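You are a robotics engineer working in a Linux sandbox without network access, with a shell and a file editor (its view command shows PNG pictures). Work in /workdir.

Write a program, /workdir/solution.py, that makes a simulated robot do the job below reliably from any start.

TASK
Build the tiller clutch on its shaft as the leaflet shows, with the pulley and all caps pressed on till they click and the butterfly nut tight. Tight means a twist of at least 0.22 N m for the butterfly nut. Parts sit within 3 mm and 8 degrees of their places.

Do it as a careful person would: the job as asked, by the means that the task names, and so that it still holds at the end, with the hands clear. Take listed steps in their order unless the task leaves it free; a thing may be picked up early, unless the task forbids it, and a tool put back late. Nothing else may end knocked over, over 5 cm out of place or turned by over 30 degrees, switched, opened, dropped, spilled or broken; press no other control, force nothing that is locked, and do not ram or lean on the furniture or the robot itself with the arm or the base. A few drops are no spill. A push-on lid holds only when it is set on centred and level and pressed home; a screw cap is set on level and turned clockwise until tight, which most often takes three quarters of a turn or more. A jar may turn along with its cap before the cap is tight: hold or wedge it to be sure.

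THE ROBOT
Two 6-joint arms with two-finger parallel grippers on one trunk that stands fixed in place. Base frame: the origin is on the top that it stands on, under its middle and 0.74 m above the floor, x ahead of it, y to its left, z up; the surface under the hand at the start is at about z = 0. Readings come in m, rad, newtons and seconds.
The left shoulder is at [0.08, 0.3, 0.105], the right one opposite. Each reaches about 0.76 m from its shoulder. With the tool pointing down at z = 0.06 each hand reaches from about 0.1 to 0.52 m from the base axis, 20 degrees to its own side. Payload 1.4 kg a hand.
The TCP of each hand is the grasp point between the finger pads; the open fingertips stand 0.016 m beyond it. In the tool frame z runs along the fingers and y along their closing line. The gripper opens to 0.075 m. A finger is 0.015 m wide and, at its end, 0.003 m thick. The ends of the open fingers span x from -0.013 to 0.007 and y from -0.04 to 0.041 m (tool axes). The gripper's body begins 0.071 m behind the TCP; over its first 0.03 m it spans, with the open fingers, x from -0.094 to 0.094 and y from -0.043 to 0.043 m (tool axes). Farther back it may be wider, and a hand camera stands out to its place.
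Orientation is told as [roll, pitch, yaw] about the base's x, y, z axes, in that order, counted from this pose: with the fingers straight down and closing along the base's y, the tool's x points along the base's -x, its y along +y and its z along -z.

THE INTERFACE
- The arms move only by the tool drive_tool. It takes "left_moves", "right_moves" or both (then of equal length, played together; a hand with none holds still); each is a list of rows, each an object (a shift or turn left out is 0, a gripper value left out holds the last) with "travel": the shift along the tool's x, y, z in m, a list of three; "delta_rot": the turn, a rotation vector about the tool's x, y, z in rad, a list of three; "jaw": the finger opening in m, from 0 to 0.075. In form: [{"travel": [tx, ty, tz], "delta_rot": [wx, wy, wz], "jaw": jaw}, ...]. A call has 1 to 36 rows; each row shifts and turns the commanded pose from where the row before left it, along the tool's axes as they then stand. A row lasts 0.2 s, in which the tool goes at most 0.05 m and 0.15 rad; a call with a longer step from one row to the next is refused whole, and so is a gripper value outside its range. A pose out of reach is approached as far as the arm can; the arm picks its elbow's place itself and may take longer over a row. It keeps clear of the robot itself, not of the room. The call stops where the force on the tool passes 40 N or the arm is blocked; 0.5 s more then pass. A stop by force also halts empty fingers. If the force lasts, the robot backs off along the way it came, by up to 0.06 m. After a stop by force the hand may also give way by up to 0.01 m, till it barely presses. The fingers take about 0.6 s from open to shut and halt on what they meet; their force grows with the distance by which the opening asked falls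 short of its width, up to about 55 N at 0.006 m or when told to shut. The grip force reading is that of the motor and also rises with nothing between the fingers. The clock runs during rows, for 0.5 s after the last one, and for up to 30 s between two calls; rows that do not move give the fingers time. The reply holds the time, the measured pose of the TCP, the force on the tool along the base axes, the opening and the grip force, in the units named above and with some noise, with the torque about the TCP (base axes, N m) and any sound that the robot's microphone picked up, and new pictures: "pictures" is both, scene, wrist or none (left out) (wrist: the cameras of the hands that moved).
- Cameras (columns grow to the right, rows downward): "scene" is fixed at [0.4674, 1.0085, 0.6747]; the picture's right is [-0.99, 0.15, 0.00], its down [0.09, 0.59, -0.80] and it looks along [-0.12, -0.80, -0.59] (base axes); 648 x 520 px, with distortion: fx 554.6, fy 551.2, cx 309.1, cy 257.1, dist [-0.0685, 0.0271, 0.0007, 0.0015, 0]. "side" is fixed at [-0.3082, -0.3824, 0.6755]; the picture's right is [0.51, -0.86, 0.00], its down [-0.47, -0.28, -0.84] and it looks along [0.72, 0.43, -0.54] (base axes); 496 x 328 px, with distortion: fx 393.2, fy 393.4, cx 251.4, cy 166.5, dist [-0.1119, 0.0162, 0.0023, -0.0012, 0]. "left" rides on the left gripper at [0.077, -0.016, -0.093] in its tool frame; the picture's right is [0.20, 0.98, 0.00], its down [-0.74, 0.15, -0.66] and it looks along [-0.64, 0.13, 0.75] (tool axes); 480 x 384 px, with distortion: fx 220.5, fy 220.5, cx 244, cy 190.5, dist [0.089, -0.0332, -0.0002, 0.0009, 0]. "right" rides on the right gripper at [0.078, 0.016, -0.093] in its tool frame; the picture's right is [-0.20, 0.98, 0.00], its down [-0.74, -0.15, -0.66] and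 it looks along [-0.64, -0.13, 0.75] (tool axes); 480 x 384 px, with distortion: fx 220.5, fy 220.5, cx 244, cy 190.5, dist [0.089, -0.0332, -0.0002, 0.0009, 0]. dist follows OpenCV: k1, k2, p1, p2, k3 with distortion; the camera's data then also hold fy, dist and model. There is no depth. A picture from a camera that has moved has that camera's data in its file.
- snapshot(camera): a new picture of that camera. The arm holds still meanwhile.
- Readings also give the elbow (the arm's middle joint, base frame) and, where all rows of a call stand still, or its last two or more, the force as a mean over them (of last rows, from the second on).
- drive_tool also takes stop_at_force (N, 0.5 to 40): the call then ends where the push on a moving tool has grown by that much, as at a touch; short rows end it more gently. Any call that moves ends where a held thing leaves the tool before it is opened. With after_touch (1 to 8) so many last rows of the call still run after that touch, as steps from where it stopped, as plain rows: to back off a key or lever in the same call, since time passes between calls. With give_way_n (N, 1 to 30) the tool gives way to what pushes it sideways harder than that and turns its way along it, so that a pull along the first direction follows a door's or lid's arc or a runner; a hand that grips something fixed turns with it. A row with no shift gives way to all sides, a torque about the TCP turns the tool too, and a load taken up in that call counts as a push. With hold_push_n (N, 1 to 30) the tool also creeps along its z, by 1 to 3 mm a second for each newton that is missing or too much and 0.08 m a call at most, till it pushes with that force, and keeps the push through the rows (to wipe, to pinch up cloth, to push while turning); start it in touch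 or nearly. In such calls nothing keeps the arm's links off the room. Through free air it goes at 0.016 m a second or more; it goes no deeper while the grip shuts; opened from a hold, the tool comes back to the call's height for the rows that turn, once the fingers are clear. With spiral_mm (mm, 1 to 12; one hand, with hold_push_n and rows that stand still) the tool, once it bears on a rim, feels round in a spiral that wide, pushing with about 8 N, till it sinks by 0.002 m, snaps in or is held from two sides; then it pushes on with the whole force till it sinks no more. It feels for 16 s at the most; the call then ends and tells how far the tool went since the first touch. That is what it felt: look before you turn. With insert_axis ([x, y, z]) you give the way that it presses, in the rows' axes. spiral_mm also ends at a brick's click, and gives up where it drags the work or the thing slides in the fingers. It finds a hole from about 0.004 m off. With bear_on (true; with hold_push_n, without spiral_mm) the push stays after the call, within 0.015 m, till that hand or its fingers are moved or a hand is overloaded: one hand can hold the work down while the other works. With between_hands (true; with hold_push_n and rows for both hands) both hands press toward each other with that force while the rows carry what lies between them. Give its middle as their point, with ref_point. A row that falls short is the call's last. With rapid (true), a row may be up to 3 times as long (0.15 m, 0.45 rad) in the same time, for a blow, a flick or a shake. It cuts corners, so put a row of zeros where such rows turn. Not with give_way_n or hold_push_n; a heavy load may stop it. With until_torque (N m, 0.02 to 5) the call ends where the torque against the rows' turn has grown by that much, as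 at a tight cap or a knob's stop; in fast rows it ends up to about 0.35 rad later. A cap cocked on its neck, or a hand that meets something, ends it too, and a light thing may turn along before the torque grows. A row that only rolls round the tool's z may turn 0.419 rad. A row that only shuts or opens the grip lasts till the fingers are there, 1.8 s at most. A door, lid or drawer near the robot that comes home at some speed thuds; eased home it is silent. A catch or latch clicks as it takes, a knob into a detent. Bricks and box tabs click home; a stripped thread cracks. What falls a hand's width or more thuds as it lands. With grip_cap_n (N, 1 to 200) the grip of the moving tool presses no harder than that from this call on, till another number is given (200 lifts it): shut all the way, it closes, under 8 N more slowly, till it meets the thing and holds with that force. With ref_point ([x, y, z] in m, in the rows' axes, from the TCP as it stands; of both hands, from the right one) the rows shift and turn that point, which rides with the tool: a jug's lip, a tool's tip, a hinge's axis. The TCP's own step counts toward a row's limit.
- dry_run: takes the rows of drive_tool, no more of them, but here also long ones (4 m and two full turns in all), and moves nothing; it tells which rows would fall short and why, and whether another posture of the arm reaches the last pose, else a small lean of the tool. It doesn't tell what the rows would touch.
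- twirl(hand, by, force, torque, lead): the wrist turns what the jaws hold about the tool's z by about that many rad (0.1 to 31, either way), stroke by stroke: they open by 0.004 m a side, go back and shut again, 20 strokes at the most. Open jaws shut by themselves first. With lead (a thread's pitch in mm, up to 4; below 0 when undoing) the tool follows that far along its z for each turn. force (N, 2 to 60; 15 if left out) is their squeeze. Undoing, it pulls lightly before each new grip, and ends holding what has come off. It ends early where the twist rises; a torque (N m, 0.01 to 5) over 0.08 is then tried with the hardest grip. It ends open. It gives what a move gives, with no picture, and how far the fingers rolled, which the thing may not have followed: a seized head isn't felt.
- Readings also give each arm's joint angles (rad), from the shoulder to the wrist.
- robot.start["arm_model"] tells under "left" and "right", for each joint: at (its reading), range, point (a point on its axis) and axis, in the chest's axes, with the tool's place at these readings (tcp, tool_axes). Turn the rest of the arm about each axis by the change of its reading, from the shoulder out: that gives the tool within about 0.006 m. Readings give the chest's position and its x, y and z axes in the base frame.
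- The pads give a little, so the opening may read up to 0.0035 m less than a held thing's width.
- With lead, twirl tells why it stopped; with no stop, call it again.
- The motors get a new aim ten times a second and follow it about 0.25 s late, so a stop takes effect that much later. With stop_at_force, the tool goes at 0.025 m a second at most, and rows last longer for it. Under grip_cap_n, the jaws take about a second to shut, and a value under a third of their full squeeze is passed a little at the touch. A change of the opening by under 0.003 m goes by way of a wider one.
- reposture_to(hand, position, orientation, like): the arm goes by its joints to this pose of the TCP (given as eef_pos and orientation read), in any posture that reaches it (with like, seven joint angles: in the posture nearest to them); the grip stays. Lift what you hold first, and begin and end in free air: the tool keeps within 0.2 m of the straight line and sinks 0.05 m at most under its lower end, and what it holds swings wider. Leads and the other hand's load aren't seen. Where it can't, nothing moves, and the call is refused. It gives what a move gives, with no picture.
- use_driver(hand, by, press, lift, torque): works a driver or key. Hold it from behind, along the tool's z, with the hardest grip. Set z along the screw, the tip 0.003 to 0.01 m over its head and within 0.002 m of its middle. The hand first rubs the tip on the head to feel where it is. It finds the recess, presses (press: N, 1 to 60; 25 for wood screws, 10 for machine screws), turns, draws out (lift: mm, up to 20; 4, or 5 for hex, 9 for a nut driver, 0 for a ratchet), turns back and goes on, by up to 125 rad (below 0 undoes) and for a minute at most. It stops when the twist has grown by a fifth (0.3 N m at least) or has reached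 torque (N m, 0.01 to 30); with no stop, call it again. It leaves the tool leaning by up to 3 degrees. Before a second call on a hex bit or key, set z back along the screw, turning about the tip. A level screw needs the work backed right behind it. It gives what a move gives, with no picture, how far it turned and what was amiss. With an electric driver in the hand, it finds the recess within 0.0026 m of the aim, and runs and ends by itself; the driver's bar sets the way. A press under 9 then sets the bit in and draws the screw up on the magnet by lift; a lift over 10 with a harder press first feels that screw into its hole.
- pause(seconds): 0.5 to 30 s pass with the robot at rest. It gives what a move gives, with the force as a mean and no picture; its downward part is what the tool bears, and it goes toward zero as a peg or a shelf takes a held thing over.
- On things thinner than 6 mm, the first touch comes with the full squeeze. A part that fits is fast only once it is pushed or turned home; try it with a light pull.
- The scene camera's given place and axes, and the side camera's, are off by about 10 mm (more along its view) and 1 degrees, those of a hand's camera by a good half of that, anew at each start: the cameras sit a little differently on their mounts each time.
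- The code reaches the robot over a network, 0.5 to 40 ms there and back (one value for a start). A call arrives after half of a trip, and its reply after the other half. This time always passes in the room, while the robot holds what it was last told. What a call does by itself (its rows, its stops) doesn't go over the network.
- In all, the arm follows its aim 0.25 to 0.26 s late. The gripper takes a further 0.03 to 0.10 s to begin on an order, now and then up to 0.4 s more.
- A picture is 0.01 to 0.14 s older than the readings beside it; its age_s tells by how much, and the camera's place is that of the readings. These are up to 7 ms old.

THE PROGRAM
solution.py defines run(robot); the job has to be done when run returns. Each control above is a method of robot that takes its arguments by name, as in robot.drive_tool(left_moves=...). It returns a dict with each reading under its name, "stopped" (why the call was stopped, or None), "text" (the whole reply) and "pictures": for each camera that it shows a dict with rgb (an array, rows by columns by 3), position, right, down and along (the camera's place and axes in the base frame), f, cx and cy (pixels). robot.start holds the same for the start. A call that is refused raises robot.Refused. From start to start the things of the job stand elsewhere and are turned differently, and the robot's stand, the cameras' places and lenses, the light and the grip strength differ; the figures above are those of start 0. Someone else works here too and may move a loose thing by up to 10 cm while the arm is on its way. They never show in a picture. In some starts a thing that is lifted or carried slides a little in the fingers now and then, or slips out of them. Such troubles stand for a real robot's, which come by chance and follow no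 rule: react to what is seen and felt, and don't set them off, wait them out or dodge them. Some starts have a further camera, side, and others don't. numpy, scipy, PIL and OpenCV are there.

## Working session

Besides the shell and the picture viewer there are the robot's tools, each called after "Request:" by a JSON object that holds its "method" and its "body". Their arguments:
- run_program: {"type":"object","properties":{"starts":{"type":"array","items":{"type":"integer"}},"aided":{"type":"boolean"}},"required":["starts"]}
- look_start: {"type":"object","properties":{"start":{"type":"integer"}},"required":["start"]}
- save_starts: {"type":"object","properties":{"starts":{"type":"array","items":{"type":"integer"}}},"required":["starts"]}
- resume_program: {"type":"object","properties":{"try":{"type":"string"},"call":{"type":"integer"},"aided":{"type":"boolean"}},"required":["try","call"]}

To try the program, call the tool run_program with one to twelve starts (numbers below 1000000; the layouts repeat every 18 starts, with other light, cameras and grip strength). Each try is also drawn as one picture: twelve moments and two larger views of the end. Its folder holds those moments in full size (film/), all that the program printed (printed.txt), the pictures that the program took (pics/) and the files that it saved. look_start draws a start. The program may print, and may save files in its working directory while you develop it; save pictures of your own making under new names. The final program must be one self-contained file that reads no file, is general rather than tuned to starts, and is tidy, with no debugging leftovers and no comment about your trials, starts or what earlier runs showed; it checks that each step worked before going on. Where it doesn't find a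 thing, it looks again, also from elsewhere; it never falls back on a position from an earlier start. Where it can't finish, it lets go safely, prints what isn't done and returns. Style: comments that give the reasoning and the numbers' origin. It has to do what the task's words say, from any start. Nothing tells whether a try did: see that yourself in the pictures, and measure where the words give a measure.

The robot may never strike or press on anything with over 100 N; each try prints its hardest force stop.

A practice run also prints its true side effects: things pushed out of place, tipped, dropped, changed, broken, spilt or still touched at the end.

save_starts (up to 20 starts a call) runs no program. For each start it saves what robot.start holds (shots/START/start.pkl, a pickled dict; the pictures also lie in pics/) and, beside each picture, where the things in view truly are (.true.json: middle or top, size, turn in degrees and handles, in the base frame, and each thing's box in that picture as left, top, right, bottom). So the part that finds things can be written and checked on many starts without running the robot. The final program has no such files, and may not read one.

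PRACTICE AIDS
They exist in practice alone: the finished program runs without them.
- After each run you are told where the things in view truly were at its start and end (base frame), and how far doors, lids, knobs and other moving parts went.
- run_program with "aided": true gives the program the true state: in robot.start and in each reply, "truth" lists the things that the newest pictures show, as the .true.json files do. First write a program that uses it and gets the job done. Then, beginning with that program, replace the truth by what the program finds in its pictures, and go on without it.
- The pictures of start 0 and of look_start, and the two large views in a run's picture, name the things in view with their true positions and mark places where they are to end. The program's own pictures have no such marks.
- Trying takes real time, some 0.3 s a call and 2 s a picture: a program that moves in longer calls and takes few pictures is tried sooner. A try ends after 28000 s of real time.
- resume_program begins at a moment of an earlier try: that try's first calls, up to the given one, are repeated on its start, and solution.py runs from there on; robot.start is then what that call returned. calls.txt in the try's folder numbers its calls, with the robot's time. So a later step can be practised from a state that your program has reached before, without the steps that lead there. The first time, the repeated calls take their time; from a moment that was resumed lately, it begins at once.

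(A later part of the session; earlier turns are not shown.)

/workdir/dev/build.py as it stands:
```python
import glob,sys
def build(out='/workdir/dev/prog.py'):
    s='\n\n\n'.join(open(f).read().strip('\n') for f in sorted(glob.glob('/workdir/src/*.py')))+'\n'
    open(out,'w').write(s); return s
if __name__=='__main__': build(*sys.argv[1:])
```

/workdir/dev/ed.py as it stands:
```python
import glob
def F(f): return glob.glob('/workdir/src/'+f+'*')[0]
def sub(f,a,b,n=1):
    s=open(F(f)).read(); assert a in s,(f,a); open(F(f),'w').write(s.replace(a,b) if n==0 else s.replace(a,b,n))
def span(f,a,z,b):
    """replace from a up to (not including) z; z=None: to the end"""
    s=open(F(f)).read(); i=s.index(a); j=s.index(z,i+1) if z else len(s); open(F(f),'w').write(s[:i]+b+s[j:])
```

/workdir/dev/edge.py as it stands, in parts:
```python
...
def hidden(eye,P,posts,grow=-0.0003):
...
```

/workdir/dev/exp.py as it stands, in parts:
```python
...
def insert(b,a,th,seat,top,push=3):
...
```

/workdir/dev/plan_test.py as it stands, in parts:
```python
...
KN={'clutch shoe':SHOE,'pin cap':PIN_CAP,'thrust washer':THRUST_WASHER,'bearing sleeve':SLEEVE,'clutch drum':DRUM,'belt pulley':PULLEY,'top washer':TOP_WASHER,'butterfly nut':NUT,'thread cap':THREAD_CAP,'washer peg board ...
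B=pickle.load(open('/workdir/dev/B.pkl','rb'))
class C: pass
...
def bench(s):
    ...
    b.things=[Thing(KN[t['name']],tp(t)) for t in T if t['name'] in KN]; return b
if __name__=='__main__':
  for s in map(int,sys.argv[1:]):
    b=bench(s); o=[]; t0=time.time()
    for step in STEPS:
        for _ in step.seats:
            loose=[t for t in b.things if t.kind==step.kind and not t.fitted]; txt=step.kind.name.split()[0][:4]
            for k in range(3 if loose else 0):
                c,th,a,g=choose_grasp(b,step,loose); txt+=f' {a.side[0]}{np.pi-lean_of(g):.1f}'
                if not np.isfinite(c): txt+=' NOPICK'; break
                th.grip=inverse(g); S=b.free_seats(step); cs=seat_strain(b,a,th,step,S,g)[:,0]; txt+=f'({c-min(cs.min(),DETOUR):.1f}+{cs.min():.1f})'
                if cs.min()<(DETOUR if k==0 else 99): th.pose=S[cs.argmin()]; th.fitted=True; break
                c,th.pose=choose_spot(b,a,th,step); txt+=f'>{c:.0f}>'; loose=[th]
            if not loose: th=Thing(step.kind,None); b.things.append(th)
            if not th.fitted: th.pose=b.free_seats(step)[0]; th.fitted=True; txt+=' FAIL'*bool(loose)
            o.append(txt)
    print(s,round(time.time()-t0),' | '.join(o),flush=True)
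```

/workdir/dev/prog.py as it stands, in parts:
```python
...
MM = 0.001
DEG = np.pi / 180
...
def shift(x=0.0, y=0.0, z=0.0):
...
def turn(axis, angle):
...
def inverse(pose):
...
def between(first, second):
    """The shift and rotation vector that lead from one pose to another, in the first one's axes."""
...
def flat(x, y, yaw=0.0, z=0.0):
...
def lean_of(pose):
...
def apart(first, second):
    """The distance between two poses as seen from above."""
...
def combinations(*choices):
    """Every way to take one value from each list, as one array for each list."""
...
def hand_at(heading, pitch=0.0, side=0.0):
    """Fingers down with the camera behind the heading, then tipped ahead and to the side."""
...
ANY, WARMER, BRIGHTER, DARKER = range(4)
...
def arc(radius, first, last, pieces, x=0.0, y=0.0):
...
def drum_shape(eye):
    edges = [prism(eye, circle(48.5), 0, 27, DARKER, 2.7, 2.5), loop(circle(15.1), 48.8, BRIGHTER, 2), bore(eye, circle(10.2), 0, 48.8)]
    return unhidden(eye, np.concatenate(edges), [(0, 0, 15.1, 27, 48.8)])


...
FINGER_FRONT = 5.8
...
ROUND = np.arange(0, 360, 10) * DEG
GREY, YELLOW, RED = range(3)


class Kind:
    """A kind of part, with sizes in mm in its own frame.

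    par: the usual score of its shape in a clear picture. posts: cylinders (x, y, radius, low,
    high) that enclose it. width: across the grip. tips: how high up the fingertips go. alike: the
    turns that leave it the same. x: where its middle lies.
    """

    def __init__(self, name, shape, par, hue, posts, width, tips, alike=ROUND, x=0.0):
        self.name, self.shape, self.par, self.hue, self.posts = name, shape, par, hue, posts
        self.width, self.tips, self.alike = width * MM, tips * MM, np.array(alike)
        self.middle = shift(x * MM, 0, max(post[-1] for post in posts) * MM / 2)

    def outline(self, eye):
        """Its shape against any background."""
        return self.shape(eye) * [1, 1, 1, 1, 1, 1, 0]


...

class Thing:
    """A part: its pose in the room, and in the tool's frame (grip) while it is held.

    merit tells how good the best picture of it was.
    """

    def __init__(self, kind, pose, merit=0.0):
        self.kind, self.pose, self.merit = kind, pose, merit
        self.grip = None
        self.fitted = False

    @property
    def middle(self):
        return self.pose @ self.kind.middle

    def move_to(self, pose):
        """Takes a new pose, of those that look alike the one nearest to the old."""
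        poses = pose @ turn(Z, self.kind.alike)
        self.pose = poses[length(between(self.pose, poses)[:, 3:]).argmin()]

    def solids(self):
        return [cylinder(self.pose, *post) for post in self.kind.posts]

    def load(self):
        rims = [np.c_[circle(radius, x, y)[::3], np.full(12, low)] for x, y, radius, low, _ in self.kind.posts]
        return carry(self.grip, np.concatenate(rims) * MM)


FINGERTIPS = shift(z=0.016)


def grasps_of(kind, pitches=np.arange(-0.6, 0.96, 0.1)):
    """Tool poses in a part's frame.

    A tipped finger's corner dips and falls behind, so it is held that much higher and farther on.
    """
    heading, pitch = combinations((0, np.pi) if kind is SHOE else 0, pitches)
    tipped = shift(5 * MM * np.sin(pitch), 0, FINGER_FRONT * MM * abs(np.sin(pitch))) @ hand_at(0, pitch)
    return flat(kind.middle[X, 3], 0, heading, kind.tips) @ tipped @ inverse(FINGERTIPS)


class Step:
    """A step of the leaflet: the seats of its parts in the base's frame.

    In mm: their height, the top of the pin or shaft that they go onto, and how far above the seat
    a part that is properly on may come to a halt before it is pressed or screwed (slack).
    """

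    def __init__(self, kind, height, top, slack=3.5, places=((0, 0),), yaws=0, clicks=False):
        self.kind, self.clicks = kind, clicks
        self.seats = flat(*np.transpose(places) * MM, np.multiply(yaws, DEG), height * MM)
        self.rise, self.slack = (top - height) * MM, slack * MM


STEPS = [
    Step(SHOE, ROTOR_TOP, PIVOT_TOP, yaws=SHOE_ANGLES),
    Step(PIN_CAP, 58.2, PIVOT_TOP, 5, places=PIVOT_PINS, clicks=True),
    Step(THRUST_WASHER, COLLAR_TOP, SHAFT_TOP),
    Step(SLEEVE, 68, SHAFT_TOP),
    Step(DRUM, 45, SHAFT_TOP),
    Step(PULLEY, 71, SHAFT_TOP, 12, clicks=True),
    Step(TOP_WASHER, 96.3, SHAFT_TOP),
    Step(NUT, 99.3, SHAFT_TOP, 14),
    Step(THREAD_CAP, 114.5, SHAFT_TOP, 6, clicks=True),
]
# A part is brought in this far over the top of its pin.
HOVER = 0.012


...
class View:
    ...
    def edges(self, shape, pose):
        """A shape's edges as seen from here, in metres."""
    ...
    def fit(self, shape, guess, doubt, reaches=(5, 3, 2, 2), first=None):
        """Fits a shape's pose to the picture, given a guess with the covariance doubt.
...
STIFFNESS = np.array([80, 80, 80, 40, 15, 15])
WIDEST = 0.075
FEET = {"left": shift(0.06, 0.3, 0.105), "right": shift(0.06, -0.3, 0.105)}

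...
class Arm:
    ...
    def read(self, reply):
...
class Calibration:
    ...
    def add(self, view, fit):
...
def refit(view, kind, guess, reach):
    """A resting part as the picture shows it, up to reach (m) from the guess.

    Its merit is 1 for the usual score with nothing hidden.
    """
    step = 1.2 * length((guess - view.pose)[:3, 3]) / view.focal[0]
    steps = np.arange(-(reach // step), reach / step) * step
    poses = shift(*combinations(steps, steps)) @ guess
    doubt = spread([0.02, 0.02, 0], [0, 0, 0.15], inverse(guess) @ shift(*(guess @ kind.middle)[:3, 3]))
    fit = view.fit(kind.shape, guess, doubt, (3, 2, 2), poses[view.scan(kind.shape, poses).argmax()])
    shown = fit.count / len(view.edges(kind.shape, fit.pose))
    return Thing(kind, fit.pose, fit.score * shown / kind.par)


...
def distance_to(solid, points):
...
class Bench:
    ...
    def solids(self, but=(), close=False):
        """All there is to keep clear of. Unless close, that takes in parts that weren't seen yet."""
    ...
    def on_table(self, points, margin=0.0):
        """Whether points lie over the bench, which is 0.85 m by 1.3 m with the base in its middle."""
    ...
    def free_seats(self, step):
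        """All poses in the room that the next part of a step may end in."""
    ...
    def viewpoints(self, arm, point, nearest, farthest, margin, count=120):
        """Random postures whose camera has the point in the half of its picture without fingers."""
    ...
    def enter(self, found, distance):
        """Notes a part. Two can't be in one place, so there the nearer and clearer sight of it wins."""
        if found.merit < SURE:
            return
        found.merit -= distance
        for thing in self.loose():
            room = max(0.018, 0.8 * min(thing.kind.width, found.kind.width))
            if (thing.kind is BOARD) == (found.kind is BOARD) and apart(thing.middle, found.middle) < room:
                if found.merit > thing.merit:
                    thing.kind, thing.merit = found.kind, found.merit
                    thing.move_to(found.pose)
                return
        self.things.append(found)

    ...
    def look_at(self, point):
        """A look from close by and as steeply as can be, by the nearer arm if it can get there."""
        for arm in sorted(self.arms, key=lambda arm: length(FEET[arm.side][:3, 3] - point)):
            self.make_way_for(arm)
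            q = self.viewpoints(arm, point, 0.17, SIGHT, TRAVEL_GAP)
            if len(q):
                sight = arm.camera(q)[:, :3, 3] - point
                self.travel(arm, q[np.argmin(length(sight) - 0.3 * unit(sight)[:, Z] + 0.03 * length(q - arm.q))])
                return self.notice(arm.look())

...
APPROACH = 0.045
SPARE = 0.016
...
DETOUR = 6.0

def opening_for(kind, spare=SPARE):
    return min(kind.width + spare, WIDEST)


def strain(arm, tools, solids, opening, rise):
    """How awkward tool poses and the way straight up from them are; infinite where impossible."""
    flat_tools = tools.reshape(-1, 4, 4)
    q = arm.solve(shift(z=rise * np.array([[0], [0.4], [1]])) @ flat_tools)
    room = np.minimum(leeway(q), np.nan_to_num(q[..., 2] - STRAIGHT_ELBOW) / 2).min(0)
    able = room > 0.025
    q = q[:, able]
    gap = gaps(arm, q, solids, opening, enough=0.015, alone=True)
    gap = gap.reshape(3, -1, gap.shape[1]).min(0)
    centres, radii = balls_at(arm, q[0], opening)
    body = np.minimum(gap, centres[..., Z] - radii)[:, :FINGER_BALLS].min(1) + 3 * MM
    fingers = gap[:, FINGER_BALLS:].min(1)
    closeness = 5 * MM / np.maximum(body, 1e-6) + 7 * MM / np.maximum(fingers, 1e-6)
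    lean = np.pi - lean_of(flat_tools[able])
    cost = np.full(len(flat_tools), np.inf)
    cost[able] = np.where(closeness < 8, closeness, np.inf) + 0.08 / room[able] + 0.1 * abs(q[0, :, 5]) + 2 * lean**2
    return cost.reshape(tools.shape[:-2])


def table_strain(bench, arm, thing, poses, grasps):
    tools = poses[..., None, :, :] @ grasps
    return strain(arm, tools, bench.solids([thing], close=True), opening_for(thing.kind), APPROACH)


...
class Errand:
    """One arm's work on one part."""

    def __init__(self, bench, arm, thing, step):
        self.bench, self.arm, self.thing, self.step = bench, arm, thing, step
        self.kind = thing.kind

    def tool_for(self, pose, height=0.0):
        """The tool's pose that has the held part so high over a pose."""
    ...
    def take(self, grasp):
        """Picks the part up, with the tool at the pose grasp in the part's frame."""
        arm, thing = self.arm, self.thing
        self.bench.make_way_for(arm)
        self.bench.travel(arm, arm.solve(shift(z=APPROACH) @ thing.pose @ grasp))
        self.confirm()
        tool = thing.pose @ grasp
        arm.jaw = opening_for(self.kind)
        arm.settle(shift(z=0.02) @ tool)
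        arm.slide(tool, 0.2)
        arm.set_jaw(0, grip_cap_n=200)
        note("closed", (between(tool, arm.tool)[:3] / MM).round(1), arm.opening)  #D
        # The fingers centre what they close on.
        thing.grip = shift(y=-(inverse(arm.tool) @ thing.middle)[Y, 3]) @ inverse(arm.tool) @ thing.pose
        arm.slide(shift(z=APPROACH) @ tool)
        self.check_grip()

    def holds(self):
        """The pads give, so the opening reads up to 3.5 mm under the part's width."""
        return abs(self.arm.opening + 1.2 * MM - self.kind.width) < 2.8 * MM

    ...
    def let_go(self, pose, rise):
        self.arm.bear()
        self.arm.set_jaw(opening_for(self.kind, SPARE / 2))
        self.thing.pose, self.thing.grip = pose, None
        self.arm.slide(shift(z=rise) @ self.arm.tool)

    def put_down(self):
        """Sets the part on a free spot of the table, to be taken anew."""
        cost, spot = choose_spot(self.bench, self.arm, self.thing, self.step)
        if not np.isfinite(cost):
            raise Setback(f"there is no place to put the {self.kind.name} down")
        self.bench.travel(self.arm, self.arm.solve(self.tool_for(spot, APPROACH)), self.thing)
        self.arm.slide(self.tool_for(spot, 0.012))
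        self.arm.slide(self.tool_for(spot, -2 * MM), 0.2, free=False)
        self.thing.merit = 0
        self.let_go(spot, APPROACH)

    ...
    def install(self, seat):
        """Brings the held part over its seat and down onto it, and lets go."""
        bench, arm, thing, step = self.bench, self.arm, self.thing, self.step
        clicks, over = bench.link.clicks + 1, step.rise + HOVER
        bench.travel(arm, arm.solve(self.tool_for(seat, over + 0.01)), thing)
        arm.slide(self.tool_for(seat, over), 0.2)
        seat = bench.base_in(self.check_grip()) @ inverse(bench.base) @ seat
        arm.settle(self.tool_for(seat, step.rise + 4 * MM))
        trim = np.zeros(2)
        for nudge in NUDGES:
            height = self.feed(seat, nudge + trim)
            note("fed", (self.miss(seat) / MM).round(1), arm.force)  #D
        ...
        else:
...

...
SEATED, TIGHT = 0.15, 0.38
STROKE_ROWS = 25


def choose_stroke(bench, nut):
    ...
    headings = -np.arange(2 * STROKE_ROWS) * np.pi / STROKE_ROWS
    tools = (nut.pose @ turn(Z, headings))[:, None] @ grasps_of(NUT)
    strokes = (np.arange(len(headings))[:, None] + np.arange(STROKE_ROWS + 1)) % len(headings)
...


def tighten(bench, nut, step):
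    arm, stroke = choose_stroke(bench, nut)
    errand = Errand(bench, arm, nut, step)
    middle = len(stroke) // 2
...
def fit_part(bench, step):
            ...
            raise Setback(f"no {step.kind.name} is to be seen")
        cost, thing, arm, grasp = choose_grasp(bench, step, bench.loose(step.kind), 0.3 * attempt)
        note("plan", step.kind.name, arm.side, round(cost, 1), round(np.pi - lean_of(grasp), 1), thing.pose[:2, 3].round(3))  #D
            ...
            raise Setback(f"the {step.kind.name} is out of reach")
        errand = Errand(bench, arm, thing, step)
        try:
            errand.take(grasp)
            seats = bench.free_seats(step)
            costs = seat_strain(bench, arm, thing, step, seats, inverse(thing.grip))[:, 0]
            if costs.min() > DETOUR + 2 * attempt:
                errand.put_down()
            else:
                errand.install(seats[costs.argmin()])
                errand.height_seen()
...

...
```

View /workdir/view/a.png

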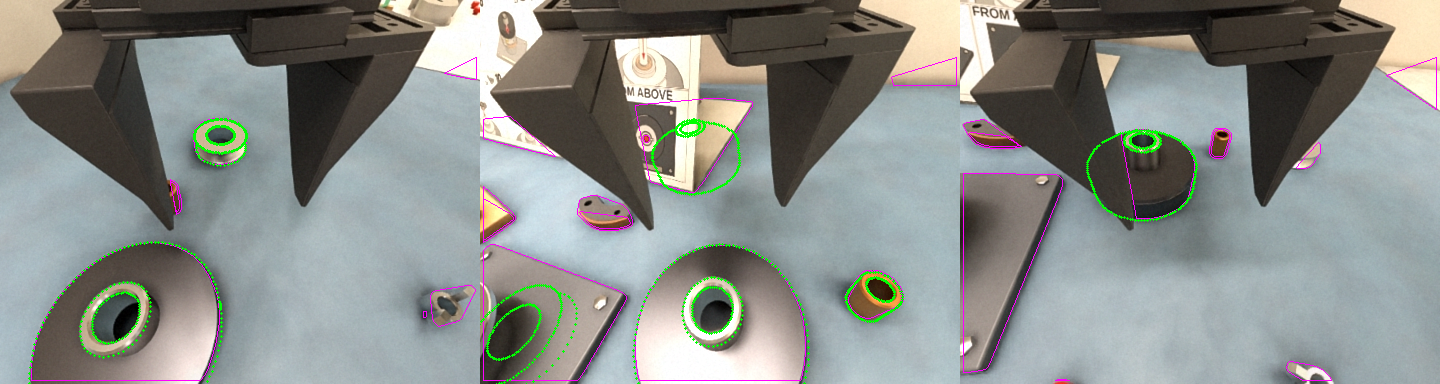

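```bash
cd /workdir && python3 - <<'EOF'
import sys; sys.path.insert(0,'/workdir/dev')
from ed import *
sub('25','0, 27, DARKER, 2.7','0, 27, ANY, 2.7')
sub('55','shown = fit.count / len(view.edges(kind.shape, fit.pose))','shown = min(1, fit.count / min(len(view.edges(kind.shape, fit.pose)), 150))')
sub('55','Its merit is 1 for the usual score with nothing hidden.','Its merit is 1 for the usual score, with all edges in sight or at least 150 points of them.')
sub('70','self.viewpoints(arm, point, 0.17,','self.viewpoints(arm, point, 0.2,')
span('27','class Kind','class Thing','''FINGERTIPS = shift(z=0.016)


class Hold:
    """A way to hold a part: the width across the grip (mm) and the tool's poses in the part's frame.

    The fingertips go to x, y and z (mm), with the hand at one of the headings (degrees).
    """

    def __init__(self, width, z, headings=0, x=0, y=0):
        # A tipped finger's corner dips and falls behind, so it is held that much higher and farther on.
        pitch = np.arange(-0.6, 0.96, 0.1)
        tipped = shift(5 * MM * np.sin(pitch), 0, FINGER_FRONT * MM * abs(np.sin(pitch))) @ hand_at(0, pitch)
        places = flat(x * MM, y * MM, np.multiply(headings, DEG), z * MM).reshape(-1, 1, 4, 4)
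        self.width, self.grasps = width * MM, (places @ tipped @ inverse(FINGERTIPS)).reshape(-1, 4, 4)

    def opening(self, spare):
        return min(self.width + spare, WIDEST)


class Kind:
    """A kind of part, with sizes in mm in its own frame.

    par: the usual score of its shape in a clear picture. posts: cylinders (x, y, radius, low,
    high) that enclose it. holds: the first is the one to fit it with. alike: the turns that leave
    it the same. x: where its middle lies.
    """

    def __init__(self, name, shape, par, hue, posts, holds, alike=ROUND, x=0.0):
        self.name, self.shape, self.par, self.hue, self.posts = name, shape, par, hue, posts
        self.holds, self.alike = holds, np.array(alike)
        self.middle = shift(x * MM, 0, max(post[-1] for post in posts) * MM / 2)

    def outline(self, eye):
        """Its shape against any background."""
        return self.shape(eye) * [1, 1, 1, 1, 1, 1, 0]


SHOE_POSTS = [(x, y, 11, 0, 13) for x, y in arc(33, -36, 36, 4)]
# Fingers across a shoe's width would foul the shaft, so it is fitted held from end to end.
SHOE_HOLDS = [Hold(64.8, 5, (0, 180), 25.3), Hold(21, 3, np.add.outer((-90, 90), (-20, 0, 20)), *arc(33.4, -20, 20, 2).T)]
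NUT_POSTS = [(0, 0, 9, 0, 12)] + [(x, 0, 3, 3, 22) for x in (-17, -12, 12, 17)]
NUT_HOLDS = [Hold(18, 3, (-18, 0, 18)), Hold(39.3, 7, 90)]
BOARD_POSTS = [(x, y, 16, 0, 10) for x in (-42, -21, 0, 21, 42) for y in (-15, 15)] + [(x, 0, 7, 0, 27) for x in (-28, 28)]
# The washers wait on the shoulders of the board's two pegs.
PEGS = shift(np.array([-28, 28]) * MM, 0, 21 * MM)

SHOE = Kind("shoe", shoe_shape, 0.73, GREY, SHOE_POSTS, SHOE_HOLDS, [0], 25.3)
PIN_CAP = Kind("pin cap", pin_cap_shape, 0.86, YELLOW, [(0, 0, 7, 0, 10)], [Hold(14, 2.5)])
THRUST_WASHER = Kind("thrust washer", thrust_washer_shape, 0.68, YELLOW, [(0, 0, 17, 0, 3)], [Hold(34, -2.5)])
SLEEVE = Kind("bearing sleeve", sleeve_shape, 0.72, YELLOW, [(0, 0, 10, 0, 28)], [Hold(20, 13)])
DRUM = Kind("drum", drum_shape, 0.7, GREY, [(0, 0, 48.5, 0, 26), (0, 0, 15, 26, 50)], [Hold(30, 32)])
PULLEY = Kind("pulley", pulley_shape, 0.72, GREY, [(0, 0, 28, 0, 18)], [Hold(56, 1)])
TOP_WASHER = Kind("top washer", top_washer_shape, 0.7, GREY, [(0, 0, 14, 0, 3)], [Hold(28, -2.5)])
NUT = Kind("butterfly nut", nut_shape, 0.66, GREY, NUT_POSTS, NUT_HOLDS, [0, np.pi])
THREAD_CAP = Kind("thread cap", thread_cap_shape, 0.86, RED, [(0, 0, 7.5, 0, 14)], [Hold(15, 3.5)])
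BOARD = Kind("peg board", board_shape, 0.75, YELLOW, BOARD_POSTS, [Hold(56, 2)], [0, np.pi])


''')
sub('27','GREY, YELLOW, RED = range(3)\n\n\nFINGERTIPS = shift(z=0.016)\n','GREY, YELLOW, RED = range(3)\nFINGERTIPS = shift(z=0.016)\nWIDEST = 0.075\n')
sub('40','WIDEST = 0.075\n','')
s=open(F('27')).read(); open(F('27'),'w').write(s[:s.rindex('FINGERTIPS = shift')].rstrip()+'\n')
sub('70','min(thing.kind.width, found.kind.width)','min(thing.kind.holds[0].width, found.kind.holds[0].width)')
span('80','def opening_for','def strain','')
span('80','def table_strain',None,'''def table_strain(bench, arm, thing, hold, tools):
    return strain(arm, tools, bench.solids([thing], close=True), hold.opening(SPARE), APPROACH)


def seat_strain(bench, arm, thing, step, grasps):
    """The strain at each free seat with each grasp."""
    # The fingertips are meant to end next to the part below, so the last 5 mm aren't looked at.
    tools = (shift(z=5 * MM) @ bench.free_seats(step))[:, None] @ grasps
    opening = step.kind.holds[0].opening(SPARE / 2)
    return strain(arm, tools, bench.solids([thing], close=True), opening, step.rise + HOVER - 5 * MM)


Plan = namedtuple("Plan", "strain thing arm hold grasp")


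def choose_grasp(bench, step, whim=0.0):
    """The easiest way to take a part for a step. With some whim, a way that failed isn't chosen again."""
    things, turns = bench.loose(step.kind), turn(Z, step.kind.alike)[:, None]
    plans = []
    for arm in bench.arms:
        seating = seat_strain(bench, arm, things[0], step, step.kind.holds[0].grasps).min(0)
        for hold, onward in zip(step.kind.holds, (np.minimum(seating, DETOUR), DETOUR)):
            for thing in things:
                cost = table_strain(bench, arm, thing, hold, thing.pose @ turns @ hold.grasps) + onward
                cost += whim * bench.random.uniform(size=cost.shape)
                plans.append(Plan(cost.min(), thing, arm, hold, (turns @ hold.grasps).reshape(-1, 4, 4)[cost.argmin()]))
    return min(plans, key=lambda plan: plan.strain)


def choose_spot(bench, arm, thing, hold, step):
    """A pose on the table for a held part, from where it is easy to take it on to its seat."""
    spots = flat(*combinations(np.arange(0.14, 0.55, 0.04), np.arange(-0.6, 0.61, 0.04)))
    others = bench.solids([thing], close=True)
    room = np.min([distance_to(solid, spots[:, :3, 3] + [0, 0, 5 * MM]) for solid in others], 0)
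    reach = np.sort([abs(apart(spots, foot) - 0.36) for foot in FEET.values()], 0)
    rank = reach[0] + 0.5 * reach[1] - 4 * np.minimum(room, 0.11) + 9 * ~bench.on_table(spots[:, :3, 3], 0.1)
    spots = spots[np.argsort(rank)[:20], None] @ turn(Z, ROUND[::2]) @ shift(-thing.kind.middle[X, 3])
    final, onward = thing.kind.holds[0], []
    for taker in bench.arms:
        seating = np.minimum(seat_strain(bench, taker, thing, step, final.grasps).min(0), 50)
        good = np.argsort(seating)[:3]
        onward.append((table_strain(bench, taker, thing, final, spots[:, :, None] @ final.grasps[good]) + seating[good]).min(-1))
    onward = np.minimum(np.min(onward, 0), 100)
    if len(thing.kind.alike) > 2:
        onward = onward.min(1, keepdims=True)
    cost = table_strain(bench, arm, thing, hold, spots @ inverse(thing.grip)) + onward
    return cost.min(), spots[np.unravel_index(cost.argmin(), cost.shape)]
''')
sub('85','''    def __init__(self, bench, arm, thing, step):
        self.bench, self.arm, self.thing, self.step = bench, arm, thing, step
        self.kind = thing.kind''','''    def __init__(self, bench, step, thing, arm, hold):
        self.bench, self.step, self.thing, self.arm, self.hold = bench, step, thing, arm, hold
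        self.kind = thing.kind''')
sub('85','opening_for(self.kind)','self.hold.opening(SPARE)')
sub('85','opening_for(self.kind, SPARE / 2)','self.hold.opening(SPARE / 2)')
sub('85','self.kind.width','self.hold.width')
sub('85','choose_spot(self.bench, self.arm, self.thing, self.step)','choose_spot(self.bench, self.arm, self.thing, self.hold, self.step)')
sub('85','shift(y=-(inverse(arm.tool) @ thing.middle)[Y, 3])','shift(y=-between(arm.tool, tool)[Y])')
sub('87','grasps_of(NUT)','HUB.grasps')
sub('87','STROKE_ROWS = 25\n','STROKE_ROWS = 25\nHUB = Hold(18, 3)\n')
sub('87','Errand(bench, arm, nut, step)','Errand(bench, step, nut, arm, HUB)')
sub('90','cost, thing, arm, grasp = choose_grasp(bench, step, bench.loose(step.kind), 0.3 * attempt)','cost, thing, arm, hold, grasp = choose_grasp(bench, step, 0.3 * attempt)')
sub('90','Errand(bench, arm, thing, step)','Errand(bench, step, thing, arm, hold)')
sub('90','''            seats = bench.free_seats(step)
            costs = seat_strain(bench, arm, thing, step, seats, inverse(thing.grip))[:, 0]
            if costs.min() > DETOUR + 2 * attempt:''','''            costs = seat_strain(bench, arm, thing, step, inverse(thing.grip))
            if hold is not step.kind.holds[0] or costs.min() > DETOUR + 2 * attempt:''')
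sub('90','errand.install(seats[costs.argmin()])','errand.install(bench.free_seats(step)[costs.argmin()])')
sub('85','self.tool_for(seat, over + 0.01)','self.tool_for(seat, over + 5 * MM)')
s=open('/workdir/dev/plan_test.py').read()
s=s[:s.index("if __name__")]+'''if __name__=='__main__':
  for s in map(int,sys.argv[1:]):
    b=bench(s); o=[]; t0=time.time()
    for step in STEPS:
        for _ in step.seats:
            loose=b.loose(step.kind); txt=step.kind.name
            for k in range(3 if loose else 0):
                c,th,a,h,g=choose_grasp(b,step); txt+=f' {a.side[0]}{np.pi-lean_of(g):.1f}'+'*'*(h is not step.kind.holds[0])
                if not np.isfinite(c): txt+=' NOPICK'; break
                th.grip=inverse(g); S=b.free_seats(step); cs=seat_strain(b,a,th,step,g)[:,0]+99*(h is not step.kind.holds[0]); txt+=f'({c-min(cs.min(),DETOUR):.1f}+{cs.min():.1f})'
                if cs.min()<(DETOUR if k==0 else 99): th.pose=S[cs.argmin()]; th.fitted=True; break
                c,th.pose=choose_spot(b,a,th,h,step); txt+=f'>{c:.0f}>'
            if not loose: th=Thing(step.kind,None); b.things.append(th)
            if not th.fitted: th.pose=b.free_seats(step)[0]; th.fitted=True; txt+=' FAIL'*bool(loose)
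            if '>' in txt or 'FAIL' in txt or c>7: o.append(txt)
    print(s,round(time.time()-t0),' | '.join(o),flush=True)
'''
open('/workdir/dev/plan_test.py','w').write(s)
EOF
python3 dev/build.py; python3 dev/plan_test.py 0 1 2 3 4 5 6 7 8 > /tmp/a.txt & sleep 2; python3 dev/plan_test.py 9 10 11 12 13 14 15 16 17 > /tmp/b.txt; wait; cat /tmp/a.txt /tmp/b.txt
```

```text
0 6 shoe l0.4*(1.4+inf)>4> l0.1(1.0+2.0)
1 5 bearing sleeve l0.6 NOPICK FAIL
2 8 shoe l0.1*(0.9+inf)>4> r0.0(1.1+2.2)
3 7 shoe l0.0*(1.0+inf)>4> r0.1(1.1+1.7) | shoe l0.2(1.0+inf)>5> r0.4(1.2+2.7)
4 7 shoe l0.4*(4.5+inf)>4> r0.2(1.2+1.8)
5 4 
6 7 
7 7 
8 6 shoe r0.0(0.9+inf)>6> r0.7(2.1+2.9) | pulley l0.6 NOPICK FAIL | butterfly nut l0.3*(1.4+inf)>4> l0.4(1.3+2.1)
9 8 
10 5 shoe l0.4(1.4+inf)>4> r0.1(1.0+1.9)
11 8 shoe l0.2*(1.1+inf)>4> l0.1(1.1+1.9)
12 5 thread cap l0.6 NOPICK FAIL
13 5 
14 8 shoe r0.0*(1.0+inf)>4> r0.1(1.1+2.0)
15 5 thread cap l0.6 NOPICK FAIL
16 5 
17 5 
```

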